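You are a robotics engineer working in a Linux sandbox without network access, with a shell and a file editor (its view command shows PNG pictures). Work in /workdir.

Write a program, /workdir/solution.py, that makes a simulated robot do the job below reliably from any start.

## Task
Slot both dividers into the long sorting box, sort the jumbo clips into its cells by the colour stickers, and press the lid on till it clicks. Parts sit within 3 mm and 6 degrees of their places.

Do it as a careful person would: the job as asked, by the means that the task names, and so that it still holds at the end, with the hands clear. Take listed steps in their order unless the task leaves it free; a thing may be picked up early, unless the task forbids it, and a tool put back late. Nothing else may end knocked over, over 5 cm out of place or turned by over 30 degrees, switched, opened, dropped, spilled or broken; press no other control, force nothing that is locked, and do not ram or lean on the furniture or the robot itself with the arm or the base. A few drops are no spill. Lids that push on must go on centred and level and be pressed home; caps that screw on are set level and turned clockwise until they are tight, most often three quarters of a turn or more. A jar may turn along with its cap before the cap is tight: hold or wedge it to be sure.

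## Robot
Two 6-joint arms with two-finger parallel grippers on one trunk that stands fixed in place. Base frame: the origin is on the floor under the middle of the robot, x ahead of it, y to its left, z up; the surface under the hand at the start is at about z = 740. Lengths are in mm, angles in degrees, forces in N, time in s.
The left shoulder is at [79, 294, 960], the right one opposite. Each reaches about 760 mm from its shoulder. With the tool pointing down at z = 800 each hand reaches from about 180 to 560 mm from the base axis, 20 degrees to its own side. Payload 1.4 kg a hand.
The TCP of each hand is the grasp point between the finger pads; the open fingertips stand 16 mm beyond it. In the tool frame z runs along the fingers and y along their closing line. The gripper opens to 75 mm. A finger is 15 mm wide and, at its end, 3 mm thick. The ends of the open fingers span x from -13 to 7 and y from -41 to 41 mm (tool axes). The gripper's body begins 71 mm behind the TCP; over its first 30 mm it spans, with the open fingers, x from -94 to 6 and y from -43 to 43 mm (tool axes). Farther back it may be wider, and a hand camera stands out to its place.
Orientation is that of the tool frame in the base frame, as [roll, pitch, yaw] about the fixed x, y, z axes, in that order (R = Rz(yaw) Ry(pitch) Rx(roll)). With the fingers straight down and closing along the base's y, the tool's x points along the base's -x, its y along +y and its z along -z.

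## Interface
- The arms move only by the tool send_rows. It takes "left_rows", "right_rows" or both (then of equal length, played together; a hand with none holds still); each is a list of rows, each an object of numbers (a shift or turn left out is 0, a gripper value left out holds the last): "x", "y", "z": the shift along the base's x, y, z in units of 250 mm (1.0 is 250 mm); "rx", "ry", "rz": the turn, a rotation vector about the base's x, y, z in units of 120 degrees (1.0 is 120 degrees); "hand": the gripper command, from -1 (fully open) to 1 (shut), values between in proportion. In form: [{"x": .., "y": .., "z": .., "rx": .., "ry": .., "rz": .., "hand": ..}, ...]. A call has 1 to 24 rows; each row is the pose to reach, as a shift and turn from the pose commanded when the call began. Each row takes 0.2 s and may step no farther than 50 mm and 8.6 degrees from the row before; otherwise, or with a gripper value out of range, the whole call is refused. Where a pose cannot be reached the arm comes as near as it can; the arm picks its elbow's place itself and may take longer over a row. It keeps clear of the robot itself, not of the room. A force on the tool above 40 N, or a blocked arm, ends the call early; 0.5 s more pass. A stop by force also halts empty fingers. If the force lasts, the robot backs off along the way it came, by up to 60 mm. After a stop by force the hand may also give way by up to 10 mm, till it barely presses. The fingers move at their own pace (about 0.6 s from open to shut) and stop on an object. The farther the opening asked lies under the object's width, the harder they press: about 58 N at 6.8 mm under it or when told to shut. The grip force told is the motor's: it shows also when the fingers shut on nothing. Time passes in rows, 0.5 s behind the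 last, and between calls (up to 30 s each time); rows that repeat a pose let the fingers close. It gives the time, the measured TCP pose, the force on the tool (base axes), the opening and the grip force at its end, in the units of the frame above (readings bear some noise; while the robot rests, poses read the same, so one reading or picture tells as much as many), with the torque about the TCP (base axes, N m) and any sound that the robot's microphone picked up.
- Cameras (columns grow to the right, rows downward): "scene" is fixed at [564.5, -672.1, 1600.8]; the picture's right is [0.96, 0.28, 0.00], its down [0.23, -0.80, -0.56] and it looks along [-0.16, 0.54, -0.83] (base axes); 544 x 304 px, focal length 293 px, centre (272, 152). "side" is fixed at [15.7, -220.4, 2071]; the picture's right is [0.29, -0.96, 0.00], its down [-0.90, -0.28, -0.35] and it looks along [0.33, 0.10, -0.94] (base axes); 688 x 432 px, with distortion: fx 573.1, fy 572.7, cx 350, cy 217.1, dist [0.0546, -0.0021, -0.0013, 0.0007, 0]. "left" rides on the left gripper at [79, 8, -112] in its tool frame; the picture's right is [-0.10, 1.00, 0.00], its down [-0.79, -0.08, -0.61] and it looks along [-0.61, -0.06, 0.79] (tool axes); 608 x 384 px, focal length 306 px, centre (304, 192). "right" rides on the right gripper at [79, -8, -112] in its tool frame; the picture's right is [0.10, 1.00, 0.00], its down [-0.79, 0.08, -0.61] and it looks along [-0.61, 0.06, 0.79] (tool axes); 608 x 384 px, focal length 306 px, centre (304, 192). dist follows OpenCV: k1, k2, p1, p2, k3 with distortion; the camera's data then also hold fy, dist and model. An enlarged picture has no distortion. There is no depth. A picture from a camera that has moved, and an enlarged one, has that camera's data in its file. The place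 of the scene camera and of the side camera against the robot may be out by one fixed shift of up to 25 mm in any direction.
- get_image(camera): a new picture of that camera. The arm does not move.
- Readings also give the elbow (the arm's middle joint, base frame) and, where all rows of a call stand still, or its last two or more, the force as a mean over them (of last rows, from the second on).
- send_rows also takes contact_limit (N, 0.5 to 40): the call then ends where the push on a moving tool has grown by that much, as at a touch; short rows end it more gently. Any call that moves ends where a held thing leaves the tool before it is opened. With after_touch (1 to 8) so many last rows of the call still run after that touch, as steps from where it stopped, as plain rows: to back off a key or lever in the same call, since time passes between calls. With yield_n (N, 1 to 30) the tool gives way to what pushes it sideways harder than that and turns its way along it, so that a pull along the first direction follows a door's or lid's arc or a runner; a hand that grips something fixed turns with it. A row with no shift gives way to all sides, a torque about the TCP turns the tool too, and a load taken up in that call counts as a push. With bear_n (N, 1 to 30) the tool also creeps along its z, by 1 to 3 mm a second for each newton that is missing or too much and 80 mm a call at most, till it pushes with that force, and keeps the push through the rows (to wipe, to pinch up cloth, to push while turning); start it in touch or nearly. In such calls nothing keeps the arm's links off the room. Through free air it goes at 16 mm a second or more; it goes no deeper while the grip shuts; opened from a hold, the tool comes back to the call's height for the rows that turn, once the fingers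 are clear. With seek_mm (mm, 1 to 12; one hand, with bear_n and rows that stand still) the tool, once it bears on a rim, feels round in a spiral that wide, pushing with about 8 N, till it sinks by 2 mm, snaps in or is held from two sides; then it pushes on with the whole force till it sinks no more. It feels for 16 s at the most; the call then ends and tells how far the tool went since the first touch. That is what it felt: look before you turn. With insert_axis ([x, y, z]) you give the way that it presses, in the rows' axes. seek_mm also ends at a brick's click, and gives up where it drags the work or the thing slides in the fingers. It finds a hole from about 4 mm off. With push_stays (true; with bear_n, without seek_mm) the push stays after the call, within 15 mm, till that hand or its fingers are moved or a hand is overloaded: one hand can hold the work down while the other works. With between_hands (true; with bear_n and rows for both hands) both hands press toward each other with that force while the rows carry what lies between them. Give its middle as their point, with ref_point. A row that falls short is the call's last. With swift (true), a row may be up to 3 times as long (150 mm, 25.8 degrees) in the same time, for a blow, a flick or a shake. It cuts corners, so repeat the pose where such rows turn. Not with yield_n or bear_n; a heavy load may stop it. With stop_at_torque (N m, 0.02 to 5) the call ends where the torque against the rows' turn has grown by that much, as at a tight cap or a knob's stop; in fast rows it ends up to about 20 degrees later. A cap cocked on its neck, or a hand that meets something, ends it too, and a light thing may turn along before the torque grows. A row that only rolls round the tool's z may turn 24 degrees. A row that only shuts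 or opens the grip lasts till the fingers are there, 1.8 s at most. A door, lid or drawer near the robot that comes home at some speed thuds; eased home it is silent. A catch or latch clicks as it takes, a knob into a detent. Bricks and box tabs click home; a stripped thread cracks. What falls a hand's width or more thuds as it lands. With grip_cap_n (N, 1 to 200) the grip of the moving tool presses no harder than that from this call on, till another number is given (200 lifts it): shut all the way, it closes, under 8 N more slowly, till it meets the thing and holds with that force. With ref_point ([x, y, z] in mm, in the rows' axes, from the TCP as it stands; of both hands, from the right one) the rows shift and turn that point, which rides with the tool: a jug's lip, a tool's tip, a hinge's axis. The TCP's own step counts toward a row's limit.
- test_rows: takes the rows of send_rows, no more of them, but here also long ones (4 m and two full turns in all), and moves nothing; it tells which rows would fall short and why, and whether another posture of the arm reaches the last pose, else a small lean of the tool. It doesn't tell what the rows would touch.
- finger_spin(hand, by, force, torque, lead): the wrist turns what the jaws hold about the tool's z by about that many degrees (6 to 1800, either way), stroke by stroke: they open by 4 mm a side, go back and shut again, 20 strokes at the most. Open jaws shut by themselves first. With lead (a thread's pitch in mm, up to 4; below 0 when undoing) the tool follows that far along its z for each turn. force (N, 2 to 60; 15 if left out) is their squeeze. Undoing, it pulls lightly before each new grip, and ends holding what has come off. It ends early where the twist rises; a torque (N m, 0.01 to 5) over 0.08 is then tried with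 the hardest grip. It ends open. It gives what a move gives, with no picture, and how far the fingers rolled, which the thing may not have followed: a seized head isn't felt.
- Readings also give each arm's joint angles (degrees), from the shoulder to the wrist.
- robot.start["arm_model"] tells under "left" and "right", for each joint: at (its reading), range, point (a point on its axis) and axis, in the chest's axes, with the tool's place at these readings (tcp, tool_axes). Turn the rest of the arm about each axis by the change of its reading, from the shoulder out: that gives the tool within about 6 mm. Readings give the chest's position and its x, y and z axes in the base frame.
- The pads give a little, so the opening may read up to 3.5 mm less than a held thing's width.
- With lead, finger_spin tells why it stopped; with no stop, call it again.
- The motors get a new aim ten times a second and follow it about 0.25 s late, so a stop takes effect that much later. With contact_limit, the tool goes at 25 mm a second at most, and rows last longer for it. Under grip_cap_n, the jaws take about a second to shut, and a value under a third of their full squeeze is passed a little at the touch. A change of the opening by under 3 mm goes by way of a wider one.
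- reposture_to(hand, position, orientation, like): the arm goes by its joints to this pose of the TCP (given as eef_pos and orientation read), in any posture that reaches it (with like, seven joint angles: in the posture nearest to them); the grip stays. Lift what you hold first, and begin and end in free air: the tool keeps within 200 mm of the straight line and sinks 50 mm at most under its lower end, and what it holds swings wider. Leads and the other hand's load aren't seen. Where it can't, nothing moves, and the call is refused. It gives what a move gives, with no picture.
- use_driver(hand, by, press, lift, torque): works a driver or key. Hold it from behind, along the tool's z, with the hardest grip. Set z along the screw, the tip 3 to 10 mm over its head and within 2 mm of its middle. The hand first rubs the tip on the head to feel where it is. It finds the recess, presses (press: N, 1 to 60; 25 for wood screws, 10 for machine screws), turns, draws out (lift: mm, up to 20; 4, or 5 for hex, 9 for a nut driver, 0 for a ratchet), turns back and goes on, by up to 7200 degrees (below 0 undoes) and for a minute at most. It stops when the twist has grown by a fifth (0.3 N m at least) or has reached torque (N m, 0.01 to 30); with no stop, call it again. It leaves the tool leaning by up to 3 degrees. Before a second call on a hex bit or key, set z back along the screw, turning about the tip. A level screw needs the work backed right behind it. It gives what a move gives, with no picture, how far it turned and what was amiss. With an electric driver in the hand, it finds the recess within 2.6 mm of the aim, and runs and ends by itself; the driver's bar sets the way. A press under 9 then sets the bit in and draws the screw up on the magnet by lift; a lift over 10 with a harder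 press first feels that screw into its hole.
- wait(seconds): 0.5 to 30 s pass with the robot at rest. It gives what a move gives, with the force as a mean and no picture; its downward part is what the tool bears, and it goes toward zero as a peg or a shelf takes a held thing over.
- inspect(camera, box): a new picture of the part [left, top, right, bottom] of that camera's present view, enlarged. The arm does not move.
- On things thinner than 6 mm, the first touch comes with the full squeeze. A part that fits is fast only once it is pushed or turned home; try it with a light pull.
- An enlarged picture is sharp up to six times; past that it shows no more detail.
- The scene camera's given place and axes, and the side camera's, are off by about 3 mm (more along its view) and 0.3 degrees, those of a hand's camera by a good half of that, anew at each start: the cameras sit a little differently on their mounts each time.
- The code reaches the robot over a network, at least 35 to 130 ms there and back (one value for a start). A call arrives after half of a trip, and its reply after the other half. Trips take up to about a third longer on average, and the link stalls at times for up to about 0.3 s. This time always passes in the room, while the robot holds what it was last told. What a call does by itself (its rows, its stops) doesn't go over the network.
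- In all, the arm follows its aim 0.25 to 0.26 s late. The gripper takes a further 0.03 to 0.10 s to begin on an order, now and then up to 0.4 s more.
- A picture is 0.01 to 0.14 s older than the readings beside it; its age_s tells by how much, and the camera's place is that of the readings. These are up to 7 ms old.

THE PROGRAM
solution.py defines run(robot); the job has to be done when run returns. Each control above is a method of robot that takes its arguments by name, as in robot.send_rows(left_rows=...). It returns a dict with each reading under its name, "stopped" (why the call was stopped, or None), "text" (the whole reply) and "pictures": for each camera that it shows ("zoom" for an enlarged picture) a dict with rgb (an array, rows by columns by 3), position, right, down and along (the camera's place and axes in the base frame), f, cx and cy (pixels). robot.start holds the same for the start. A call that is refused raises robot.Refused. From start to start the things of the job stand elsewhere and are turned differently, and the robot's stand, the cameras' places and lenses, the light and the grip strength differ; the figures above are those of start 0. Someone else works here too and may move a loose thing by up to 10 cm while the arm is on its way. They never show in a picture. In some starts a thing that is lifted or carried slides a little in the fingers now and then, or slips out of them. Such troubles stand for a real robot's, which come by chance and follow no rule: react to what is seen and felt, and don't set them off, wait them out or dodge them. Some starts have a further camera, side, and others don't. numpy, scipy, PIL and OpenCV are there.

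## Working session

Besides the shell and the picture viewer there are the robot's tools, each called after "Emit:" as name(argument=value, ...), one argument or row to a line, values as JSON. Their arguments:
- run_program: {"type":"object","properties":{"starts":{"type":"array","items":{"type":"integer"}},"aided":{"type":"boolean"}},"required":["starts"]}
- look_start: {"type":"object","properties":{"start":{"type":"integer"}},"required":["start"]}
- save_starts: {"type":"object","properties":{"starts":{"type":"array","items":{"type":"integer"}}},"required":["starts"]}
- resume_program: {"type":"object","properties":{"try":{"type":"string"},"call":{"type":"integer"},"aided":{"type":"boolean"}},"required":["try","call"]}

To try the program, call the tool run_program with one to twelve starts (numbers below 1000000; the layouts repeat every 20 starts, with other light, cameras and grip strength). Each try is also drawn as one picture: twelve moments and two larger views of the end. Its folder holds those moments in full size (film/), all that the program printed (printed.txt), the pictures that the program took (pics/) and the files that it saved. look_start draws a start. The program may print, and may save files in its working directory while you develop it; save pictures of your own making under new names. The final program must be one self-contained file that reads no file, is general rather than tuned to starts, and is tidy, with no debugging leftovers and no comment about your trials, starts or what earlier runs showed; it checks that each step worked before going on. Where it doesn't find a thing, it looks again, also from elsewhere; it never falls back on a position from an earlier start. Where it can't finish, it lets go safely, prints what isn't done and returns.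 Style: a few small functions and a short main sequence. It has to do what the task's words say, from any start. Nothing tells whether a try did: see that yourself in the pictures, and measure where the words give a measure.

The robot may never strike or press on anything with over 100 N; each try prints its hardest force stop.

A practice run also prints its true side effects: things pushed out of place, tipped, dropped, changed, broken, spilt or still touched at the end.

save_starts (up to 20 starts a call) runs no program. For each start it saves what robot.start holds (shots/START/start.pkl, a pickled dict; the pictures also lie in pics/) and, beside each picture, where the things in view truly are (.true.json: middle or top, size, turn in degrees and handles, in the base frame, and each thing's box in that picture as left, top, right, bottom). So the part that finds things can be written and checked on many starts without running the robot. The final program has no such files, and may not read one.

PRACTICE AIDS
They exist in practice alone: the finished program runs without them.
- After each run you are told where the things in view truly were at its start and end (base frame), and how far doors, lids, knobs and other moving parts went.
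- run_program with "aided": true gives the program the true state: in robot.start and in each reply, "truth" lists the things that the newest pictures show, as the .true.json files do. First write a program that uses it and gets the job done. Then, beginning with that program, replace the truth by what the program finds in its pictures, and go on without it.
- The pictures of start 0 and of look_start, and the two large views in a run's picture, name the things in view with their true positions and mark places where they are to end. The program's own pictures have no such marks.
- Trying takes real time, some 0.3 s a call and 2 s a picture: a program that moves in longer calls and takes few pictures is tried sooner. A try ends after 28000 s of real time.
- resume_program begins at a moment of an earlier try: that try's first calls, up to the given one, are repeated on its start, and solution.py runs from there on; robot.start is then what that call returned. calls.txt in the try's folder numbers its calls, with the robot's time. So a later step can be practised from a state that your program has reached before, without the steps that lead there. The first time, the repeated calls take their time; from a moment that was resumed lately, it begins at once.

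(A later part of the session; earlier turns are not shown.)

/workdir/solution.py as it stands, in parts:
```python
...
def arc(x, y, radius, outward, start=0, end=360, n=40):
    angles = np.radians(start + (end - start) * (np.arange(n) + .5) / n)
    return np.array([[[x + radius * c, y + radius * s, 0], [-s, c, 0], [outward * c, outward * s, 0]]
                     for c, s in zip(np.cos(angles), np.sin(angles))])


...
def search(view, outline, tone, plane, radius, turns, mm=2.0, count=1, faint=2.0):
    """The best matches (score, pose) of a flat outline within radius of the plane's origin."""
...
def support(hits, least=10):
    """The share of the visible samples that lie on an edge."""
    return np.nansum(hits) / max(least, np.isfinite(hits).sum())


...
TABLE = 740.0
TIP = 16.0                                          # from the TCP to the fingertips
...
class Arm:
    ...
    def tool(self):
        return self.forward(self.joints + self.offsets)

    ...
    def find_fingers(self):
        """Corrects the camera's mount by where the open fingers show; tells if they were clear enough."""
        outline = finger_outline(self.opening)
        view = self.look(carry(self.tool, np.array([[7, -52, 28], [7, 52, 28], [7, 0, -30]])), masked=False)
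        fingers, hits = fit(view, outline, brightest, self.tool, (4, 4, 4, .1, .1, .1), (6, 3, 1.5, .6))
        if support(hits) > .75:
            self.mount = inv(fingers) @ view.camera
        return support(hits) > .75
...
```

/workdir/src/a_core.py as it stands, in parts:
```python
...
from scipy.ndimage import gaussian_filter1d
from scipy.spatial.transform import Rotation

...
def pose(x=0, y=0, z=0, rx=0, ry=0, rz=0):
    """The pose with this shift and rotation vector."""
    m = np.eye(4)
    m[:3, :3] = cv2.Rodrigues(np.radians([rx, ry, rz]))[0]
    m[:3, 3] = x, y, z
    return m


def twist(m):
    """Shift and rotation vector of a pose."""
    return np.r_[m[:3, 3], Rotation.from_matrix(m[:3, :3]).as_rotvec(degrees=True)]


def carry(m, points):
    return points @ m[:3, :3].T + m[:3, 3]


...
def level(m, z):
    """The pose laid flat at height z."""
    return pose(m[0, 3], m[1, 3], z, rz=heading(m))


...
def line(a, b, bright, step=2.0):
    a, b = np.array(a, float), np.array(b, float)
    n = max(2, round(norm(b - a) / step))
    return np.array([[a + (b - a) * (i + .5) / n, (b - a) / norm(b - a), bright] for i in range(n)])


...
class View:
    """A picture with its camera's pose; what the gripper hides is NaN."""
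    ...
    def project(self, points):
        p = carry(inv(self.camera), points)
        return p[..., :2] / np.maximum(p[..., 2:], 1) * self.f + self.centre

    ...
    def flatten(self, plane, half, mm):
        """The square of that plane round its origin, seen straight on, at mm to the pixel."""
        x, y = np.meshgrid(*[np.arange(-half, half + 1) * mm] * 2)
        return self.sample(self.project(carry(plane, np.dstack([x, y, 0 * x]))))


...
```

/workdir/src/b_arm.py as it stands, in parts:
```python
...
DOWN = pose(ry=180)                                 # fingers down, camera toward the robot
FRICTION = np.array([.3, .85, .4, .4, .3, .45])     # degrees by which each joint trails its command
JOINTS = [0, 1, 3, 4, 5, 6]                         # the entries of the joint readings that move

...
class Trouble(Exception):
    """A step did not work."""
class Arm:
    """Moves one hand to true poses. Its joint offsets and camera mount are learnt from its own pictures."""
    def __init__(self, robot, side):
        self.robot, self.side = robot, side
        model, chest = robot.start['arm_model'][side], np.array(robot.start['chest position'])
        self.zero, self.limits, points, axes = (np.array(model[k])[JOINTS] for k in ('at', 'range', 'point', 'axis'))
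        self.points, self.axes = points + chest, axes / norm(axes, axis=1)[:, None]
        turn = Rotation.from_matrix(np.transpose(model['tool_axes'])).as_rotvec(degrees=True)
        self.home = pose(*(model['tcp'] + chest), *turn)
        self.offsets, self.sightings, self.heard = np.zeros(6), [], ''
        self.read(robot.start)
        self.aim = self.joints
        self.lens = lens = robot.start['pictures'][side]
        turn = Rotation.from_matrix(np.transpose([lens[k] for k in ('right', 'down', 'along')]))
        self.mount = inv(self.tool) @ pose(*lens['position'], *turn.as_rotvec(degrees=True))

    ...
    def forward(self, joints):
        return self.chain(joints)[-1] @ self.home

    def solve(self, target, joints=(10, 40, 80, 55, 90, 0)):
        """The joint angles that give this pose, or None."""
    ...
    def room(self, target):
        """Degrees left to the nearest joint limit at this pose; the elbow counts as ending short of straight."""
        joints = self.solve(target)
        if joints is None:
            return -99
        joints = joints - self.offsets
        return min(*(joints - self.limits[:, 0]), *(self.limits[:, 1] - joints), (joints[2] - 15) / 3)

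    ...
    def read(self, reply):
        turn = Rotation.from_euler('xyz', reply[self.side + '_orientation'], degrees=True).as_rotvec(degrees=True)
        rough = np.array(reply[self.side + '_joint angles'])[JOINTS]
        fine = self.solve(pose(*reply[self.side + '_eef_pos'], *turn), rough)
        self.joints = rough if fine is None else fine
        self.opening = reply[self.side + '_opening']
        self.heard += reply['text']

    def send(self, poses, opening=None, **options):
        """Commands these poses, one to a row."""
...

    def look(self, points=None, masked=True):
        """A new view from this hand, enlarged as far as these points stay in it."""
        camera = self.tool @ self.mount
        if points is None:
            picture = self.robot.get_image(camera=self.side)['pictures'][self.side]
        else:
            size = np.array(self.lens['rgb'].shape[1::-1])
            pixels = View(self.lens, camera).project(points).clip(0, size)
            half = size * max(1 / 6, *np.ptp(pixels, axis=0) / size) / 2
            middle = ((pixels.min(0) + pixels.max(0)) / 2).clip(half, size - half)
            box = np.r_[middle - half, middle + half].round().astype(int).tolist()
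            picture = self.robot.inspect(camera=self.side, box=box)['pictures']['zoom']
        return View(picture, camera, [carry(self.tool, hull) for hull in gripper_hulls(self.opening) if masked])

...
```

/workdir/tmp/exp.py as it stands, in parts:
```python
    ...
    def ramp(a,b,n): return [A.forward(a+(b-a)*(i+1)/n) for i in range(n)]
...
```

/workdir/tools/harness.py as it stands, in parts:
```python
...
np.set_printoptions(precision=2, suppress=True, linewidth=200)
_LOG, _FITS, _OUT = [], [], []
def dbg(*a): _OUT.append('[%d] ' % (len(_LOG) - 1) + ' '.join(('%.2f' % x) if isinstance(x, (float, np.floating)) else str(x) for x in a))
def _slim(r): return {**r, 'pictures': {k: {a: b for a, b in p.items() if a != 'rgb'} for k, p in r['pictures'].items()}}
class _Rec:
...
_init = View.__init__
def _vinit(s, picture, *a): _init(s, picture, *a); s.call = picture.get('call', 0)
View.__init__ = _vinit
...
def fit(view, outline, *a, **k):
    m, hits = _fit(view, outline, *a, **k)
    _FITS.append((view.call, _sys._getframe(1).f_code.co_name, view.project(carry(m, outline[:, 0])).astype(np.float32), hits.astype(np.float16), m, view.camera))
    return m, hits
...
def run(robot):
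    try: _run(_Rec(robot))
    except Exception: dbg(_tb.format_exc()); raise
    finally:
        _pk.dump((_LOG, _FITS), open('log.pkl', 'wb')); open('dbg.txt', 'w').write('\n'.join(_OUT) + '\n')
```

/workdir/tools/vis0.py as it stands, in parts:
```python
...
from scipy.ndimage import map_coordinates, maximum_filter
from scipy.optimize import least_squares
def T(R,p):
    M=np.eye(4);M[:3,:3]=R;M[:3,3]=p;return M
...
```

View /workdir/tmp/a.png

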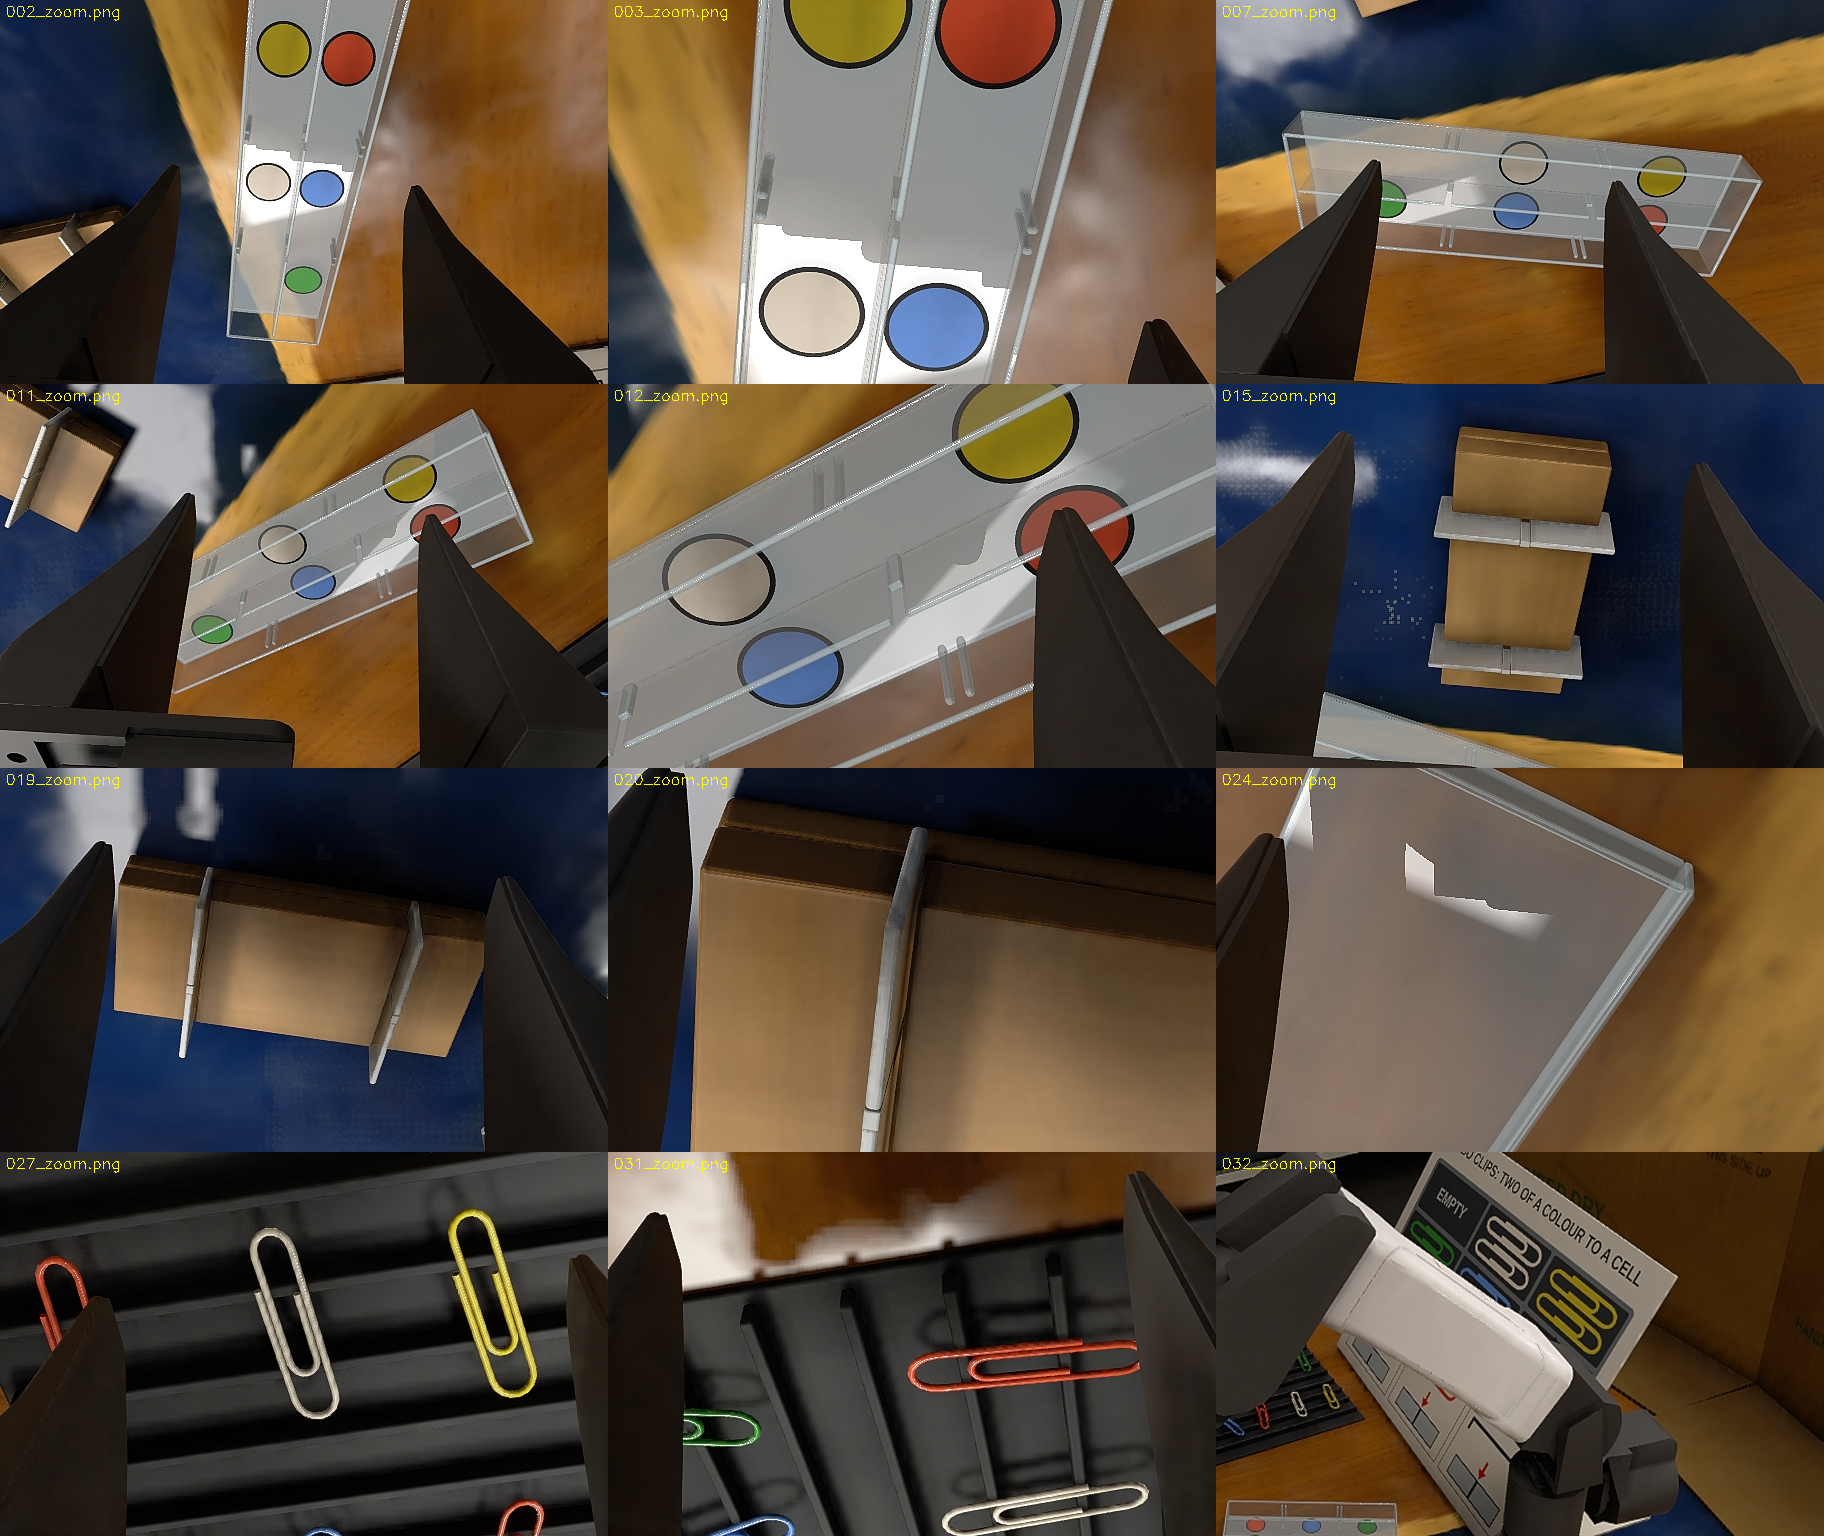

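View /workdir/tmp/b.png

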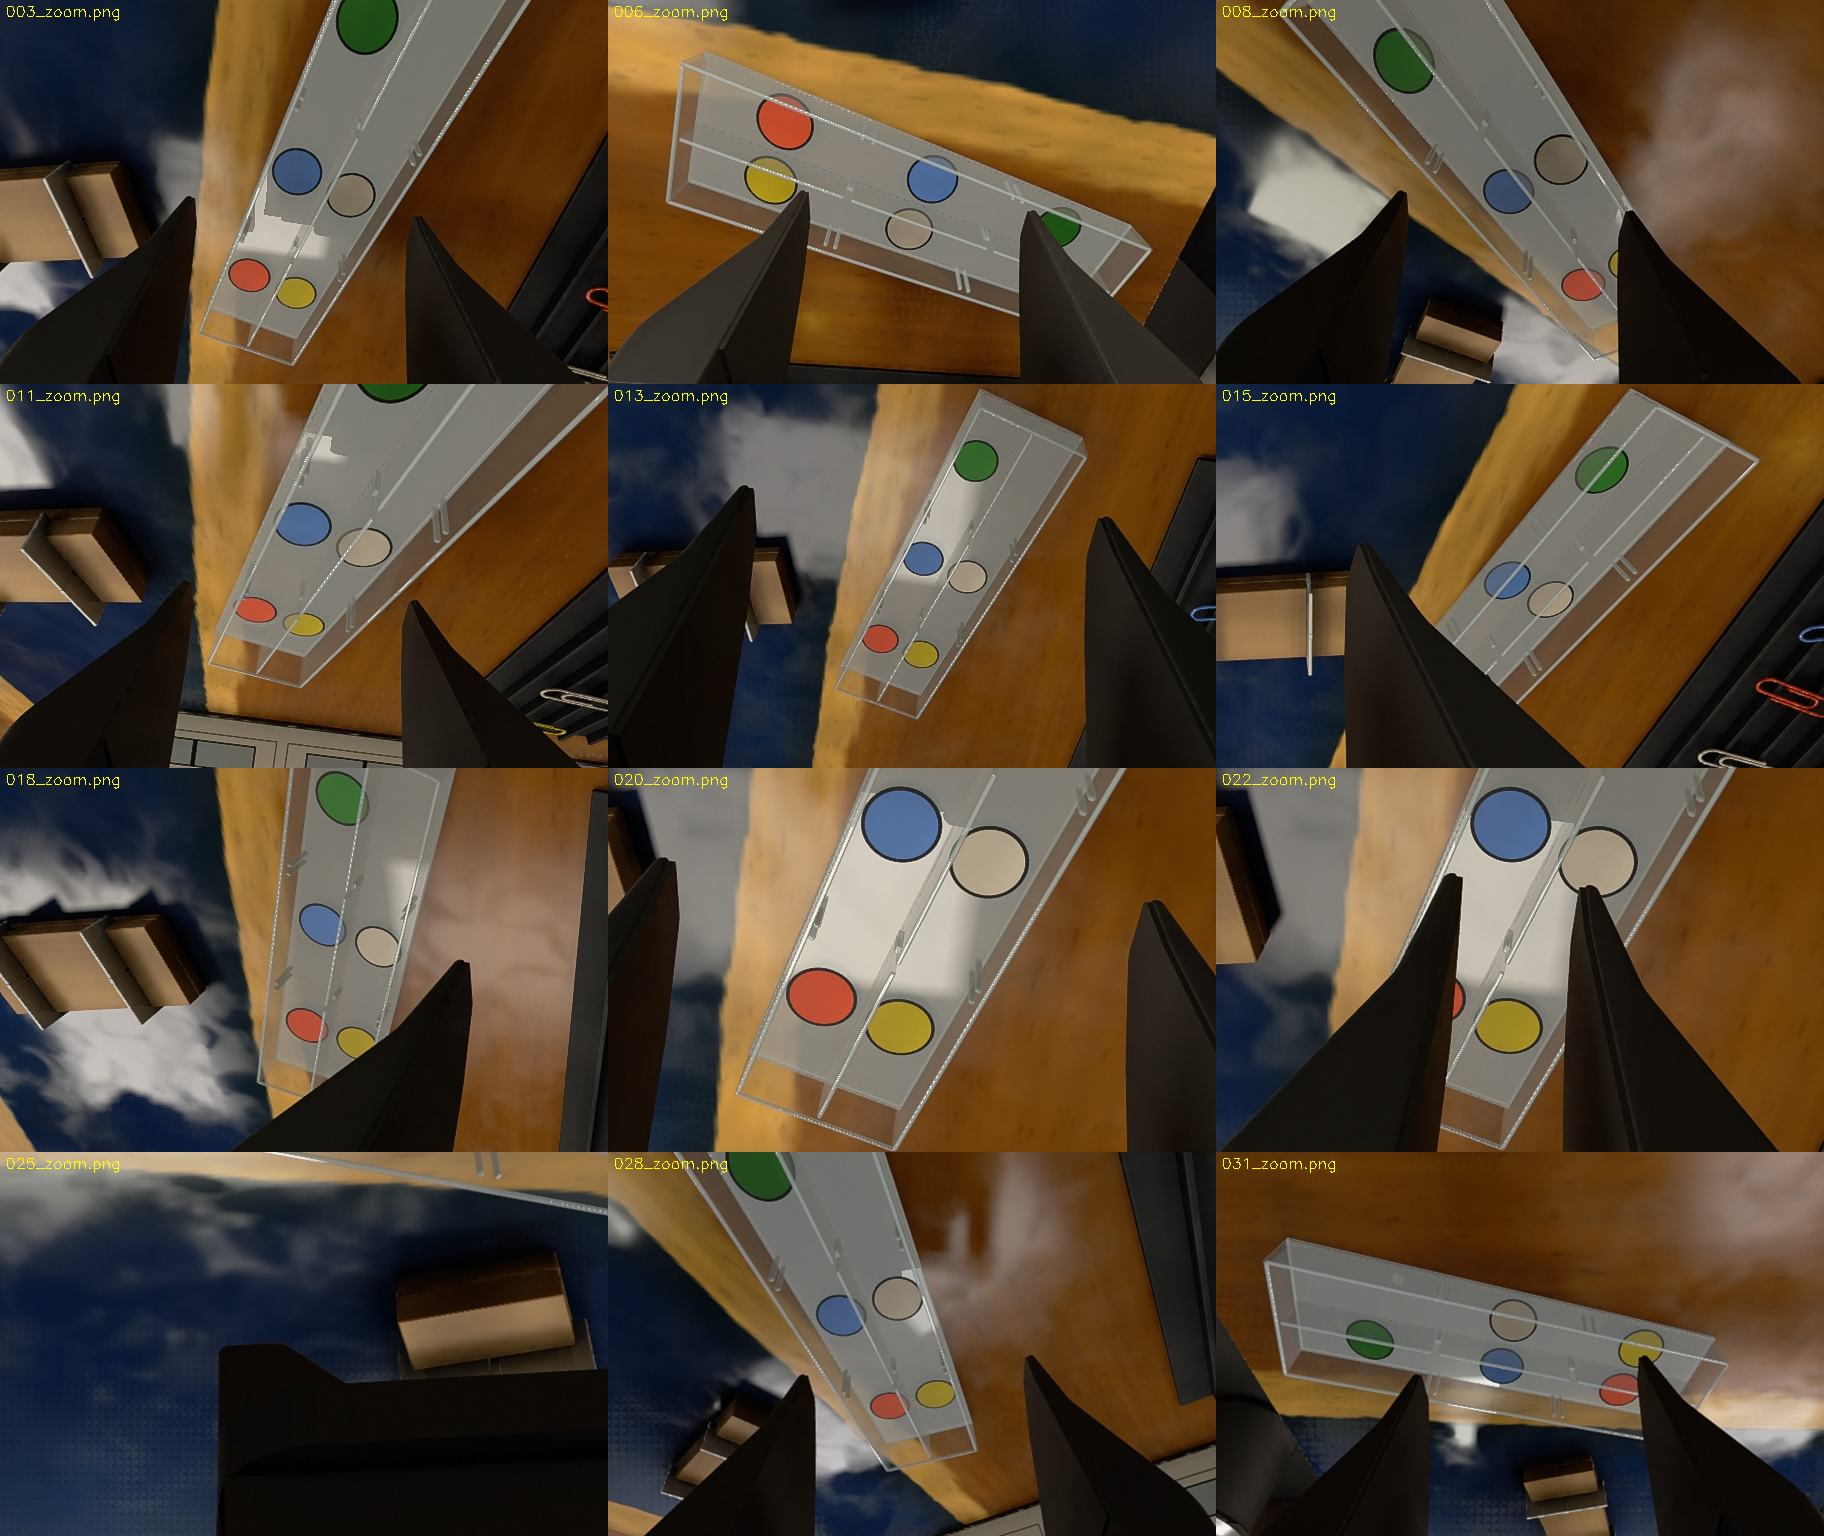

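```bash
cd /workdir && cat > tools/dev.py <<'E'
import glob,json,pickle,sys,os
for _f in sorted(glob.glob('/workdir/src/*.py')): exec(open(_f).read())
sys.path.insert(0,'/workdir/tools'); from mont import mont
np.set_printoptions(precision=2, suppress=True, linewidth=200)
def load(run,call):
    f=glob.glob(f'/workdir/runs/{run}/pics/{call:03d}_*.png')[0]; j=json.load(open(f[:-4]+'.json')); j['rgb']=cv2.imread(f)[:,:,::-1]; return j
def cam(j):
    m=np.eye(4); m[:3,:3]=Rotation.from_matrix(np.transpose([j[k] for k in('right','down','along')])).as_matrix(); m[:3,3]=j['position']; return m
def draw(view,items,k=2):
    im=cv2.resize(np.nan_to_num(view.rgb,nan=60).astype(np.uint8)[:,:,::-1],None,fx=k,fy=k,interpolation=cv2.INTER_CUBIC)
    for outline,m,hits in items:
        for p,h in zip(view.project(carry(m,outline[:,0])),hits if hits is not None else np.ones(len(outline))):
            if abs(p).max()<5000: cv2.circle(im,tuple((((p+.5)*k-.5)*8).round().astype(int).tolist()),10,(0,255,0) if h==1 else (0,0,255) if h==0 else (255,0,255),-1,cv2.LINE_AA,3)
    return im
class Fake:
    def __init__(s,n=0): s.start=pickle.load(open(f'/workdir/shots/{n}/start.pkl','rb'))
E
cat > tmp/t.py <<'E'
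exec(open('tools/dev.py').read())
j=load('005_start4',27); print({k:v for k,v in j.items() if k!='rgb'})
v=View(j,cam(j))
def ground(px,z):
    d=v.camera[:3,:3]@np.r_[(np.array(px)-v.centre)/v.f,1]; return v.camera[:3,3]+d*(z-v.camera[2,3])/d[2]
ims=[]
for a,b in [((270,77),(319,266)),((466,58),(518,245))]:
    A,B=ground(a,751),ground(b,751); c=(A+B)/2; print(norm(A-B))
    P=pose(*c,rz=np.degrees(np.arctan2(*(B-A)[1::-1])))
    im=np.nan_to_num(v.flatten(P,600,.05))[440:760,:,::-1].astype(np.uint8).copy()
    for x in range(0,1201,100): cv2.line(im,(x,0),(x,15),(255,255,255))
    ims.append(im)
cv2.imwrite('tmp/a.png',np.vstack(ims))
A=Arm(Fake(),'right'); print(A.points,A.axes,A.limits,A.zero,A.home)
import time;t=time.time();print(A.solve(pose(400,-100,780,rz=40)@DOWN),A.solve(pose(400,-100,770,rz=40)@DOWN),time.time()-t)
E
python tmp/t.py
```

```text
{'position': [427.3, 279.0, 912.7], 'right': [0.9987, -0.0485, 0.0121], 'down': [-0.0457, -0.7884, 0.6135], 'along': [-0.0202, -0.6133, -0.7896], 'f': 918.0, 'cx': 343.0, 'cy': 249.0, 'age_s': 0.036}
48.170322807951656
48.10796164549876
[[  60.1 -300.   918.9]
 [  76.9 -289.1  959.8]
 [ 147.9 -243.2 1209.9]
 [ 359.5 -106.5 1197.5]
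 [ 392.9  -85.  1123.6]
 [ 359.8 -106.3 1088.2]] [[ 0.    0.    1.  ]
 [-0.54  0.84  0.  ]
 [-0.54  0.84  0.  ]
 [-0.54  0.84  0.  ]
 [-0.84 -0.54 -0.  ]
 [ 0.    0.   -1.  ]] [[-148.  173.]
 [ -88.  118.]
 [   2.  175.]
 [ -88.   88.]
 [   2.  178.]
 [-118.  118.]] [32.86 18.68 87.89 73.25 89.88 32.46] [[  -1.     -0.01    0.    316.  ]
 [  -0.01    1.      0.   -106.2 ]
 [  -0.      0.     -1.    957.2 ]
 [   0.      0.      0.      1.  ]]
[31.43 47.54 84.06 48.41 90.   -8.57] [31.43 48.64 84.56 46.8  90.   -8.57] 0.002012014389038086
```

View /workdir/tmp/a.png

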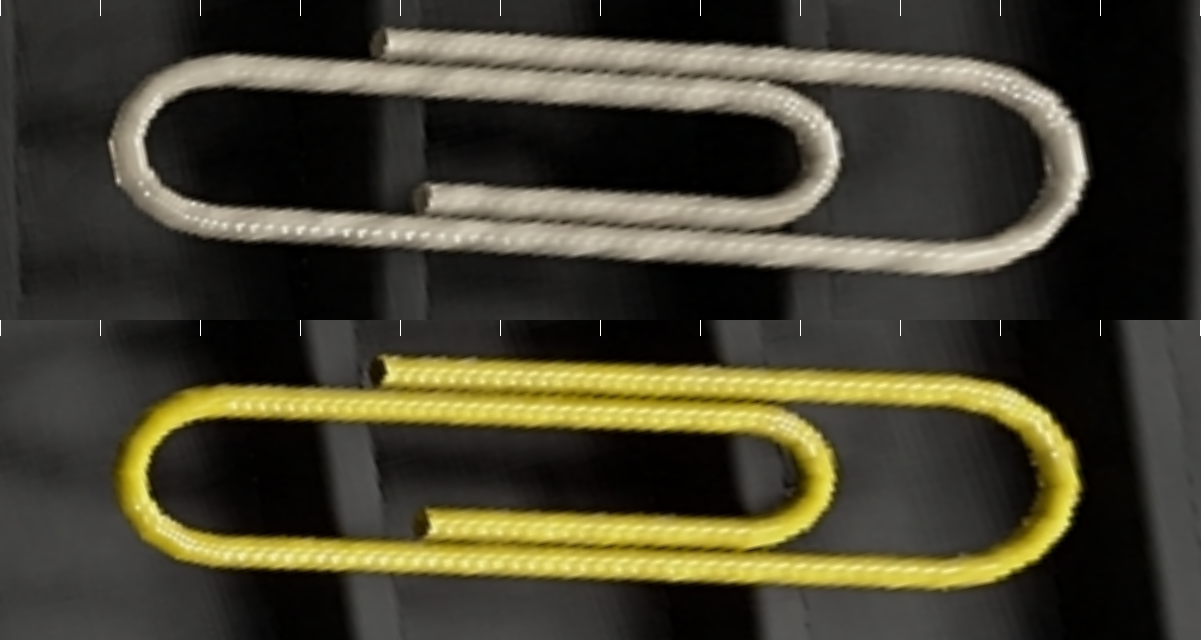

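```bash
cd /workdir && python - <<'E'
s=open('src/b_arm.py').read()
s=s.replace("""FRICTION = np.array([.3, .85, .4, .4, .3, .45])     # degrees by which each joint trails its command
""","""FRICTION = np.array([.2, .85, .45, .4, .3, .45])    # degrees by which each joint trails its command
WAY = np.array([1, 1, 1, -1, 1, 1])                 # the way each joint turns as the hand settles
""")
s=s.replace('''    def look(self, points=None''','''    def ramp(self, begin, end, rows):
        """Poses along a straight line between joint angles, with the height kept from sagging."""
        poses = [self.forward(joints) for joints in np.linspace(begin, end, rows + 1)]
        for m, z in zip(poses, np.linspace(poses[0][2, 3], poses[-1][2, 3], rows + 1)):
            m[2, 3] = z
        return poses[1:]

    def angles(self, target):
        if self.room(target) < 0:
            raise Trouble(f'the {self.side} arm cannot reach {target[:3, 3].round()}')
        return self.solve(target) - self.offsets

    def move(self, *targets, opening=None, step=35.0, **options):
        """Goes through these poses at step mm to the row, each joint led by its friction."""
        poses, joints, aim = [], self.joints, self.aim
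        for target in targets:
            goal = self.angles(target)
            end = goal + FRICTION * np.clip((goal - joints) / .1, -1, 1)
            trial = [self.forward(aim)] + self.ramp(aim, end, 6)
            rows = 6 * max(max(norm(d[:3]) / step, norm(d[3:]) / 7.5) for d in map(twist, inv(trial[:-1]) @ trial[1:]))
            poses += self.ramp(aim, end, int(rows) + 1)
            joints, aim = goal, end
        self.send(poses, opening, **options)

    def settle(self, target, opening=None):
        """Comes to rest at a near pose, always from the same side, so that friction and play repeat."""
        goal = self.angles(target)
        back, end = goal - WAY * (FRICTION + .7), goal + WAY * FRICTION
        self.send(self.ramp(self.aim, back, 1 + int(abs(back - self.aim).max() / 3)) + [self.forward(back)]
                  + self.ramp(back, end, 4), opening)
        self.aim = self.aim + .7 * np.clip(self.joints - goal, -.6, .6)

    def slide(self, *shifts, step=2.0, **options):
        """Shifts the commanded pose in straight lines through these offsets."""
        path = [np.zeros(3)]
        for shift in shifts:
            path += list(np.linspace(path[-1], shift, 2 + int(norm(shift - path[-1]) / step))[1:])
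        self.send([pose(*shift) @ self.forward(self.aim) for shift in path[1:]], **options)

    def grip(self, opening, **options):
        self.send([self.forward(self.aim)], opening, **options)

    def calibrate(self, sightings, height):
        """Learns the joint offsets from (joint angles, pose in the tool frame) of one level thing at this height."""
        def places(offsets):
            return [self.forward(joints + offsets) @ seen for joints, seen in sightings]

        def misses(x):
            return np.r_[x[:6] / 3, np.ravel([twist(inv(guess @ pose(x[6], x[7], rz=x[8])) @ m) / [1, 1, .7, .2, .2, .2]
                                              for m in places(x[:6])])]

        guess = level(places(self.offsets)[-1], height)
        self.offsets = least_squares(misses, np.r_[self.offsets, 0, 0, 0], loss='soft_l1').x[:6]
        return places(self.offsets)[-1]

    def look(self, points=None''')
s=s.replace("self.offsets, self.sightings, self.heard = np.zeros(6), [], ''","self.offsets, self.heard = np.zeros(6), ''")
open('src/b_arm.py','w').write(s)
s=open('src/a_core.py').read()
s=s.replace("from scipy.spatial","from scipy.optimize import least_squares\nfrom scipy.spatial")
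open('src/a_core.py','w').write(s)
s=open('tools/harness.py').read()
s=s.replace("s.call = picture.get('call', 0)","s.call = picture.get('call', 0); _VIEWS[s.call] = a")
s=s.replace("_LOG, _FITS, _OUT = [], [], []","_LOG, _FITS, _OUT, _VIEWS, _NOTES = [], [], [], {}, []").replace("(_LOG, _FITS)","(_LOG, _FITS, _VIEWS, _NOTES)")
s=s.replace("def _slim","def note(*a): _NOTES.append((len(_LOG) - 1, *a))\ndef _slim")
open('tools/harness.py','w').write(s)
E
cat >> tools/dev.py <<'E'
class Run:
    def __init__(s,name):
        s.name=name.rstrip('/').split('/')[-1]; s.log,s.fits,s.views,s.notes=pickle.load(open(f'/workdir/runs/{s.name}/log.pkl','rb'))
    def view(s,call): return View(load(s.name,call),*s.views[call])
def runs(prefix): return [Run(f) for f in sorted(glob.glob(f'/workdir/runs/{prefix}*'),key=lambda f:(f.split('_')[0],int(f.split('start')[1]))) if os.path.exists(f+'/log.pkl')]
def truth(n):
    T={}
    for f in sorted(glob.glob(f'/workdir/shots/{n%20}/pics/*.true.json')):
        for t in json.load(open(f))['things']: T[t['name'],tuple(t['centre'])]=t
    return list(T.values())
E
cat > tmp/t.py <<'E'
exec(open('tools/dev.py').read())
TR={}
for n in range(20):
    T=truth(n); TR[n]=[(t['name'],*t['centre'],t['yaw']) for t in T]
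    m=[t for t in T if 'mat' in t['name']][0]; M=pose(*m['centre'],rz=m['yaw'])
    C=np.array([[*carry(inv(M),np.array(t['centre']))[:2],(t['yaw']-m['yaw']+90)%180-90] for t in T if 'clip' in t['name']])
    ch=[(t['centre'],t['yaw']) for t in T if 'chart' in t['name']]
    C=C[np.lexsort((C[:,1],C[:,0]>0))]
    print(n,len(C),C[:,0].round(),C[:,2],ch)
print(C[:,1]); print([t for t in T if 'clip' in t['name']][0])
open('tmp/truths.py','w').write('TR='+repr(TR)+'\n')
E
python tmp/t.py
```

```text
0 10 [-44. -43. -40. -39. -40.  40.  41.  42.  41.  45.] [ -4.   4.  12.   2.  -9. -14.  17. -13.  -9.  -9.] []
1 10 [-43. -43. -41. -40. -41.  41.  42.  42.  41.  43.] [ -4.   5.  12.   2.  -8. -13.  17. -13.  -9.  -8.] []Traceback (most recent call last):
  File "/workdir/tmp/t.py", line 5, in <module>
    m=[t for t in T if 'mat' in t['name']][0]; M=pose(*m['centre'],rz=m['yaw'])
      ~~~~~~~~~~~~~~~~~~~~~~~~~~~~~~~~~~~~^^^
IndexError: list index out of range
```

```bash
cd /workdir && sed -i "s/    m=\[t for t in T if 'mat'/    if not any('mat' in t['name'] for t in T): print(n,[t[1:] for t in TR[n] if 'clip' in t[0]]); continue\n    m=[t for t in T if 'mat'/" tmp/t.py && python tmp/t.py
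cat > tmp/exp.py <<'E'
RING=np.vstack([arc(x*59.85,y*12.45,10.5,1) for x,y in [(-1,-1),(0,-1),(0,1),(1,-1),(1,1)]])
def things(r): return (r['truth']['things'] if isinstance(r['truth'],dict) else r['truth'])
def overlook(arm, spot):
    offset = np.array(spot) - arm.points[0, :2]
    out = np.clip(norm(offset) - 150, 70, 250)
    lean = np.degrees(np.arctan2(norm(offset) - out, 350)) - 20
    return (pose(*arm.points[0, :2], TABLE + 350, rz=np.degrees(np.arctan2(offset[1], offset[0])))
            @ pose(out, ry=-lean) @ DOWN @ pose(*-arm.mount[:3, 3]))
def best(arm,m):
    for lean in (0,10,-10,20,-20,30):
        c=[m@pose(rz=f)@pose(ry=-lean)@DOWN@pose(z=-TIP) for f in (0,180)]; c=max(c,key=arm.room)
        if arm.room(c)>3: return c
def run(robot):
    R,L=Arm(robot,'right'),Arm(robot,'left')
    b=[t for t in things(robot.start) if t['name']=='long sorting box'][0]['centre']
    T=min(TR.values(),key=lambda T:norm(np.array([t for t in T if t[0]=='long sorting box'][0][1:4])-b))
    get=lambda n:[pose(t[1],t[2],t[3],rz=t[4]) for t in T if t[0]==n]
    L.move(pose(250,480,960,rz=30)@DOWN); dbg(R.find_fingers())
    for spot in [(290,240),(490,240),(490,80),(290,80),(290,-100),(490,-100),(490,-280),(490,-460),(290,-460),(290,-280)]:
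        try: R.move(overlook(R,spot))
        except Trouble as e: dbg(spot,e); continue
        dbg(spot,twist(R.tool@inv(overlook(R,spot)))[3:],R.tool[:3,3]-overlook(R,spot)[:3,3])
        R.look(carry(pose(*spot,TABLE),arc(0,0,150,1)[:,0])); note('survey',spot,things(robot.last))
    B=level(get('long sorting box')[0],741.3); B0=B; S=[]
    bearing=np.degrees(np.arctan2(B[1,3]+300,B[0,3]-60))
    for turn,lean,h in [(0,10,90),(-45,0,70),(45,0,70)]:
        R.move(pose(*B[:2,3],TABLE+h,rz=bearing+turn)@pose(ry=-lean)@DOWN)
        v=R.look(carry(B,RING[:,0]*1.4))
        sc,g=max((search(v,RING[::3],brightest,B@pose(z=z),50,range(-12,13,3))[0] for z in (-16,-8,0,8,16)),key=lambda s:s[0])
        B,h=fit(v,RING,brightest,g,[5,5,10,5,5,5],(4,2,1,.5)); dbg(sc,support(h),twist(inv(B0)@B))
        if not S: C=inv(v.camera)@B; dbg('fingers',R.find_fingers()); B=R.tool@R.mount@C
        S.append((R.joints,inv(R.tool)@B)); B=R.calibrate(S,741.3); dbg(R.offsets,twist(inv(B0)@B))
    dbg([twist(inv(B0)@R.forward(q+R.offsets)@s) for q,s in S])
    W=level(B,741.3)@inv(B0); note('W',W)
    def hover(arm,m,name,r,hs=(50,22)):
        for h in hs:
            c=best(arm,pose(z=h)@m)
            if c is None: dbg('no reach',name); return
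            arm.move(pose(z=max(0,830-arm.tool[2,3]))@arm.tool,c) if h==hs[0] else arm.move(c)
            arm.look(carry(m,arc(0,0,r+h,1)[:,0])); note(name,m,arm.tool,things(robot.last)); dbg(name,arm.tool[:3,3]-c[:3,3])
    for m in get('box divider'): hover(R,W@level(m,764),'divider',30)
    hover(R,W@level(get('long box lid')[0],749),'lid',80)
    for m in [m for m in get('jumbo clip') if best(R,pose(z=50)@m) is not None][::2][:3]: hover(R,W@m,'clip',20)
E
cat src/*.py tmp/truths.py tmp/exp.py tools/harness.py > solution.py
```

```text
0 10 [-44. -43. -40. -39. -40.  40.  41.  42.  41.  45.] [ -4.   4.  12.   2.  -9. -14.  17. -13.  -9.  -9.] []
1 10 [-43. -43. -41. -40. -41.  41.  42.  42.  41.  43.] [ -4.   5.  12.   2.  -8. -13.  17. -13.  -9.  -8.] []
2 [(204.0, 121.0, 751.0, -96.0), (203.0, 37.0, 751.0, 74.0), (251.0, 118.0, 751.0, -88.0), (249.0, 34.0, 751.0, 105.0), (293.0, 114.0, 751.0, -80.0), (291.0, 31.0, 751.0, 75.0), (339.0, 111.0, 751.0, 89.0), (339.0, 31.0, 751.0, -101.0), (386.0, 110.0, 751.0, -101.0), (381.0, 26.0, 751.0, -101.0)]
3 9 [-43. -41. -40. -41.  39.  41.  42.  41.  44.] [  4.  12.   2.  -9. -14.  17. -13.  -9.  -9.] [([566.0, -90.0, 873.0], -88.0)]
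4 10 [-44. -43. -40. -40. -41.  40.  42.  42.  41.  44.] [ -4.   4.  12.   2.  -9. -14.  17. -13.  -9.  -9.] []
5 10 [-45. -42. -41. -40. -40.  40.  42.  42.  42.  45.] [ -4.   4.  12.   2.  -9. -14.  17. -13.  -9.  -9.] []
6 10 [-44. -42. -40. -40. -41.  40.  42.  42.  41.  44.] [ -4.   5.  12.   2.  -8. -14.  17. -13.  -9.  -9.] []
7 10 [-44. -42. -40. -40. -41.  41.  42.  42.  41.  43.] [ -4.   5.  12.   2.  -8. -13.  17. -13.  -9.  -8.] []
8 10 [-45. -43. -40. -40. -41.  40.  42.  42.  41.  44.] [ -4.   4.  12.   2.  -9. -14.  17. -13.  -9.  -9.] []
9 10 [-44. -43. -41. -41. -42.  41.  42.  42.  40.  42.] [ -3.   5.  12.   2.  -8. -13.  18. -12.  -8.  -8.] []
10 10 [-44. -43. -41. -40. -40.  40.  42.  42.  41.  44.] [ -4.   4.  11.   1.  -9. -14.  17. -13.  -9.  -9.] []
11 10 [-44. -43. -40. -40. -41.  41.  42.  42.  41.  43.] [ -4.   5.  12.   2.  -8. -13.  17. -13.  -9.  -8.] []
12 10 [-44. -43. -41. -40. -41.  40.  41.  42.  41.  43.] [ -4.   5.  12.   2.  -8. -13.  17. -13.  -9.  -8.] []
13 10 [-45. -43. -41. -40. -40.  40.  42.  42.  42.  44.] [ -4.   4.  11.   1.  -9. -14.  17. -13.  -9.  -9.] []
14 10 [-46. -43. -41. -40. -41.  39.  41.  42.  40.  44.] [ -4.   4.  12.   2.  -9. -14.  17. -13.  -9.  -9.] []
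15 10 [-45. -43. -41. -40. -41.  39.  41.  42.  40.  43.] [ -4.   4.  12.   2.  -9. -14.  17. -13.  -9.  -9.] []
16 10 [-44. -43. -40. -40. -41.  40.  42.  42.  41.  44.] [ -4.   5.  12.   2.  -8. -13.  17. -13.  -9.  -8.] []
17 10 [-45. -43. -41. -41. -41.  39.  41.  42.  40.  44.] [ -4.   4.  12.   2.  -9. -14.  17. -13.  -9.  -9.] []
18 10 [-46. -44. -41. -40. -40.  39.  41.  42.  41.  44.] [ -4.   4.  11.   1.  -9. -14.  17. -13.  -9.  -9.] []
19 10 [-45. -43. -42. -41. -42.  40.  41.  42.  40.  44.] [ -4.   5.  12.   2.  -8. -13.  17. -13.  -9.  -8.] []
[-91.82 -44.76  -2.68  42.5   90.86 -88.66 -43.49  -1.41  46.07  88.94]
{'name': 'jumbo clip', 'centre': [255.0, 170.0, 751.0], 'size': [50.0, 11.0, 2.0], 'yaw': -88.0, 'tilt': 0, 'foot_top_z': [750.0, 752.0], 'box': [302, 334, 325, 355]}
```

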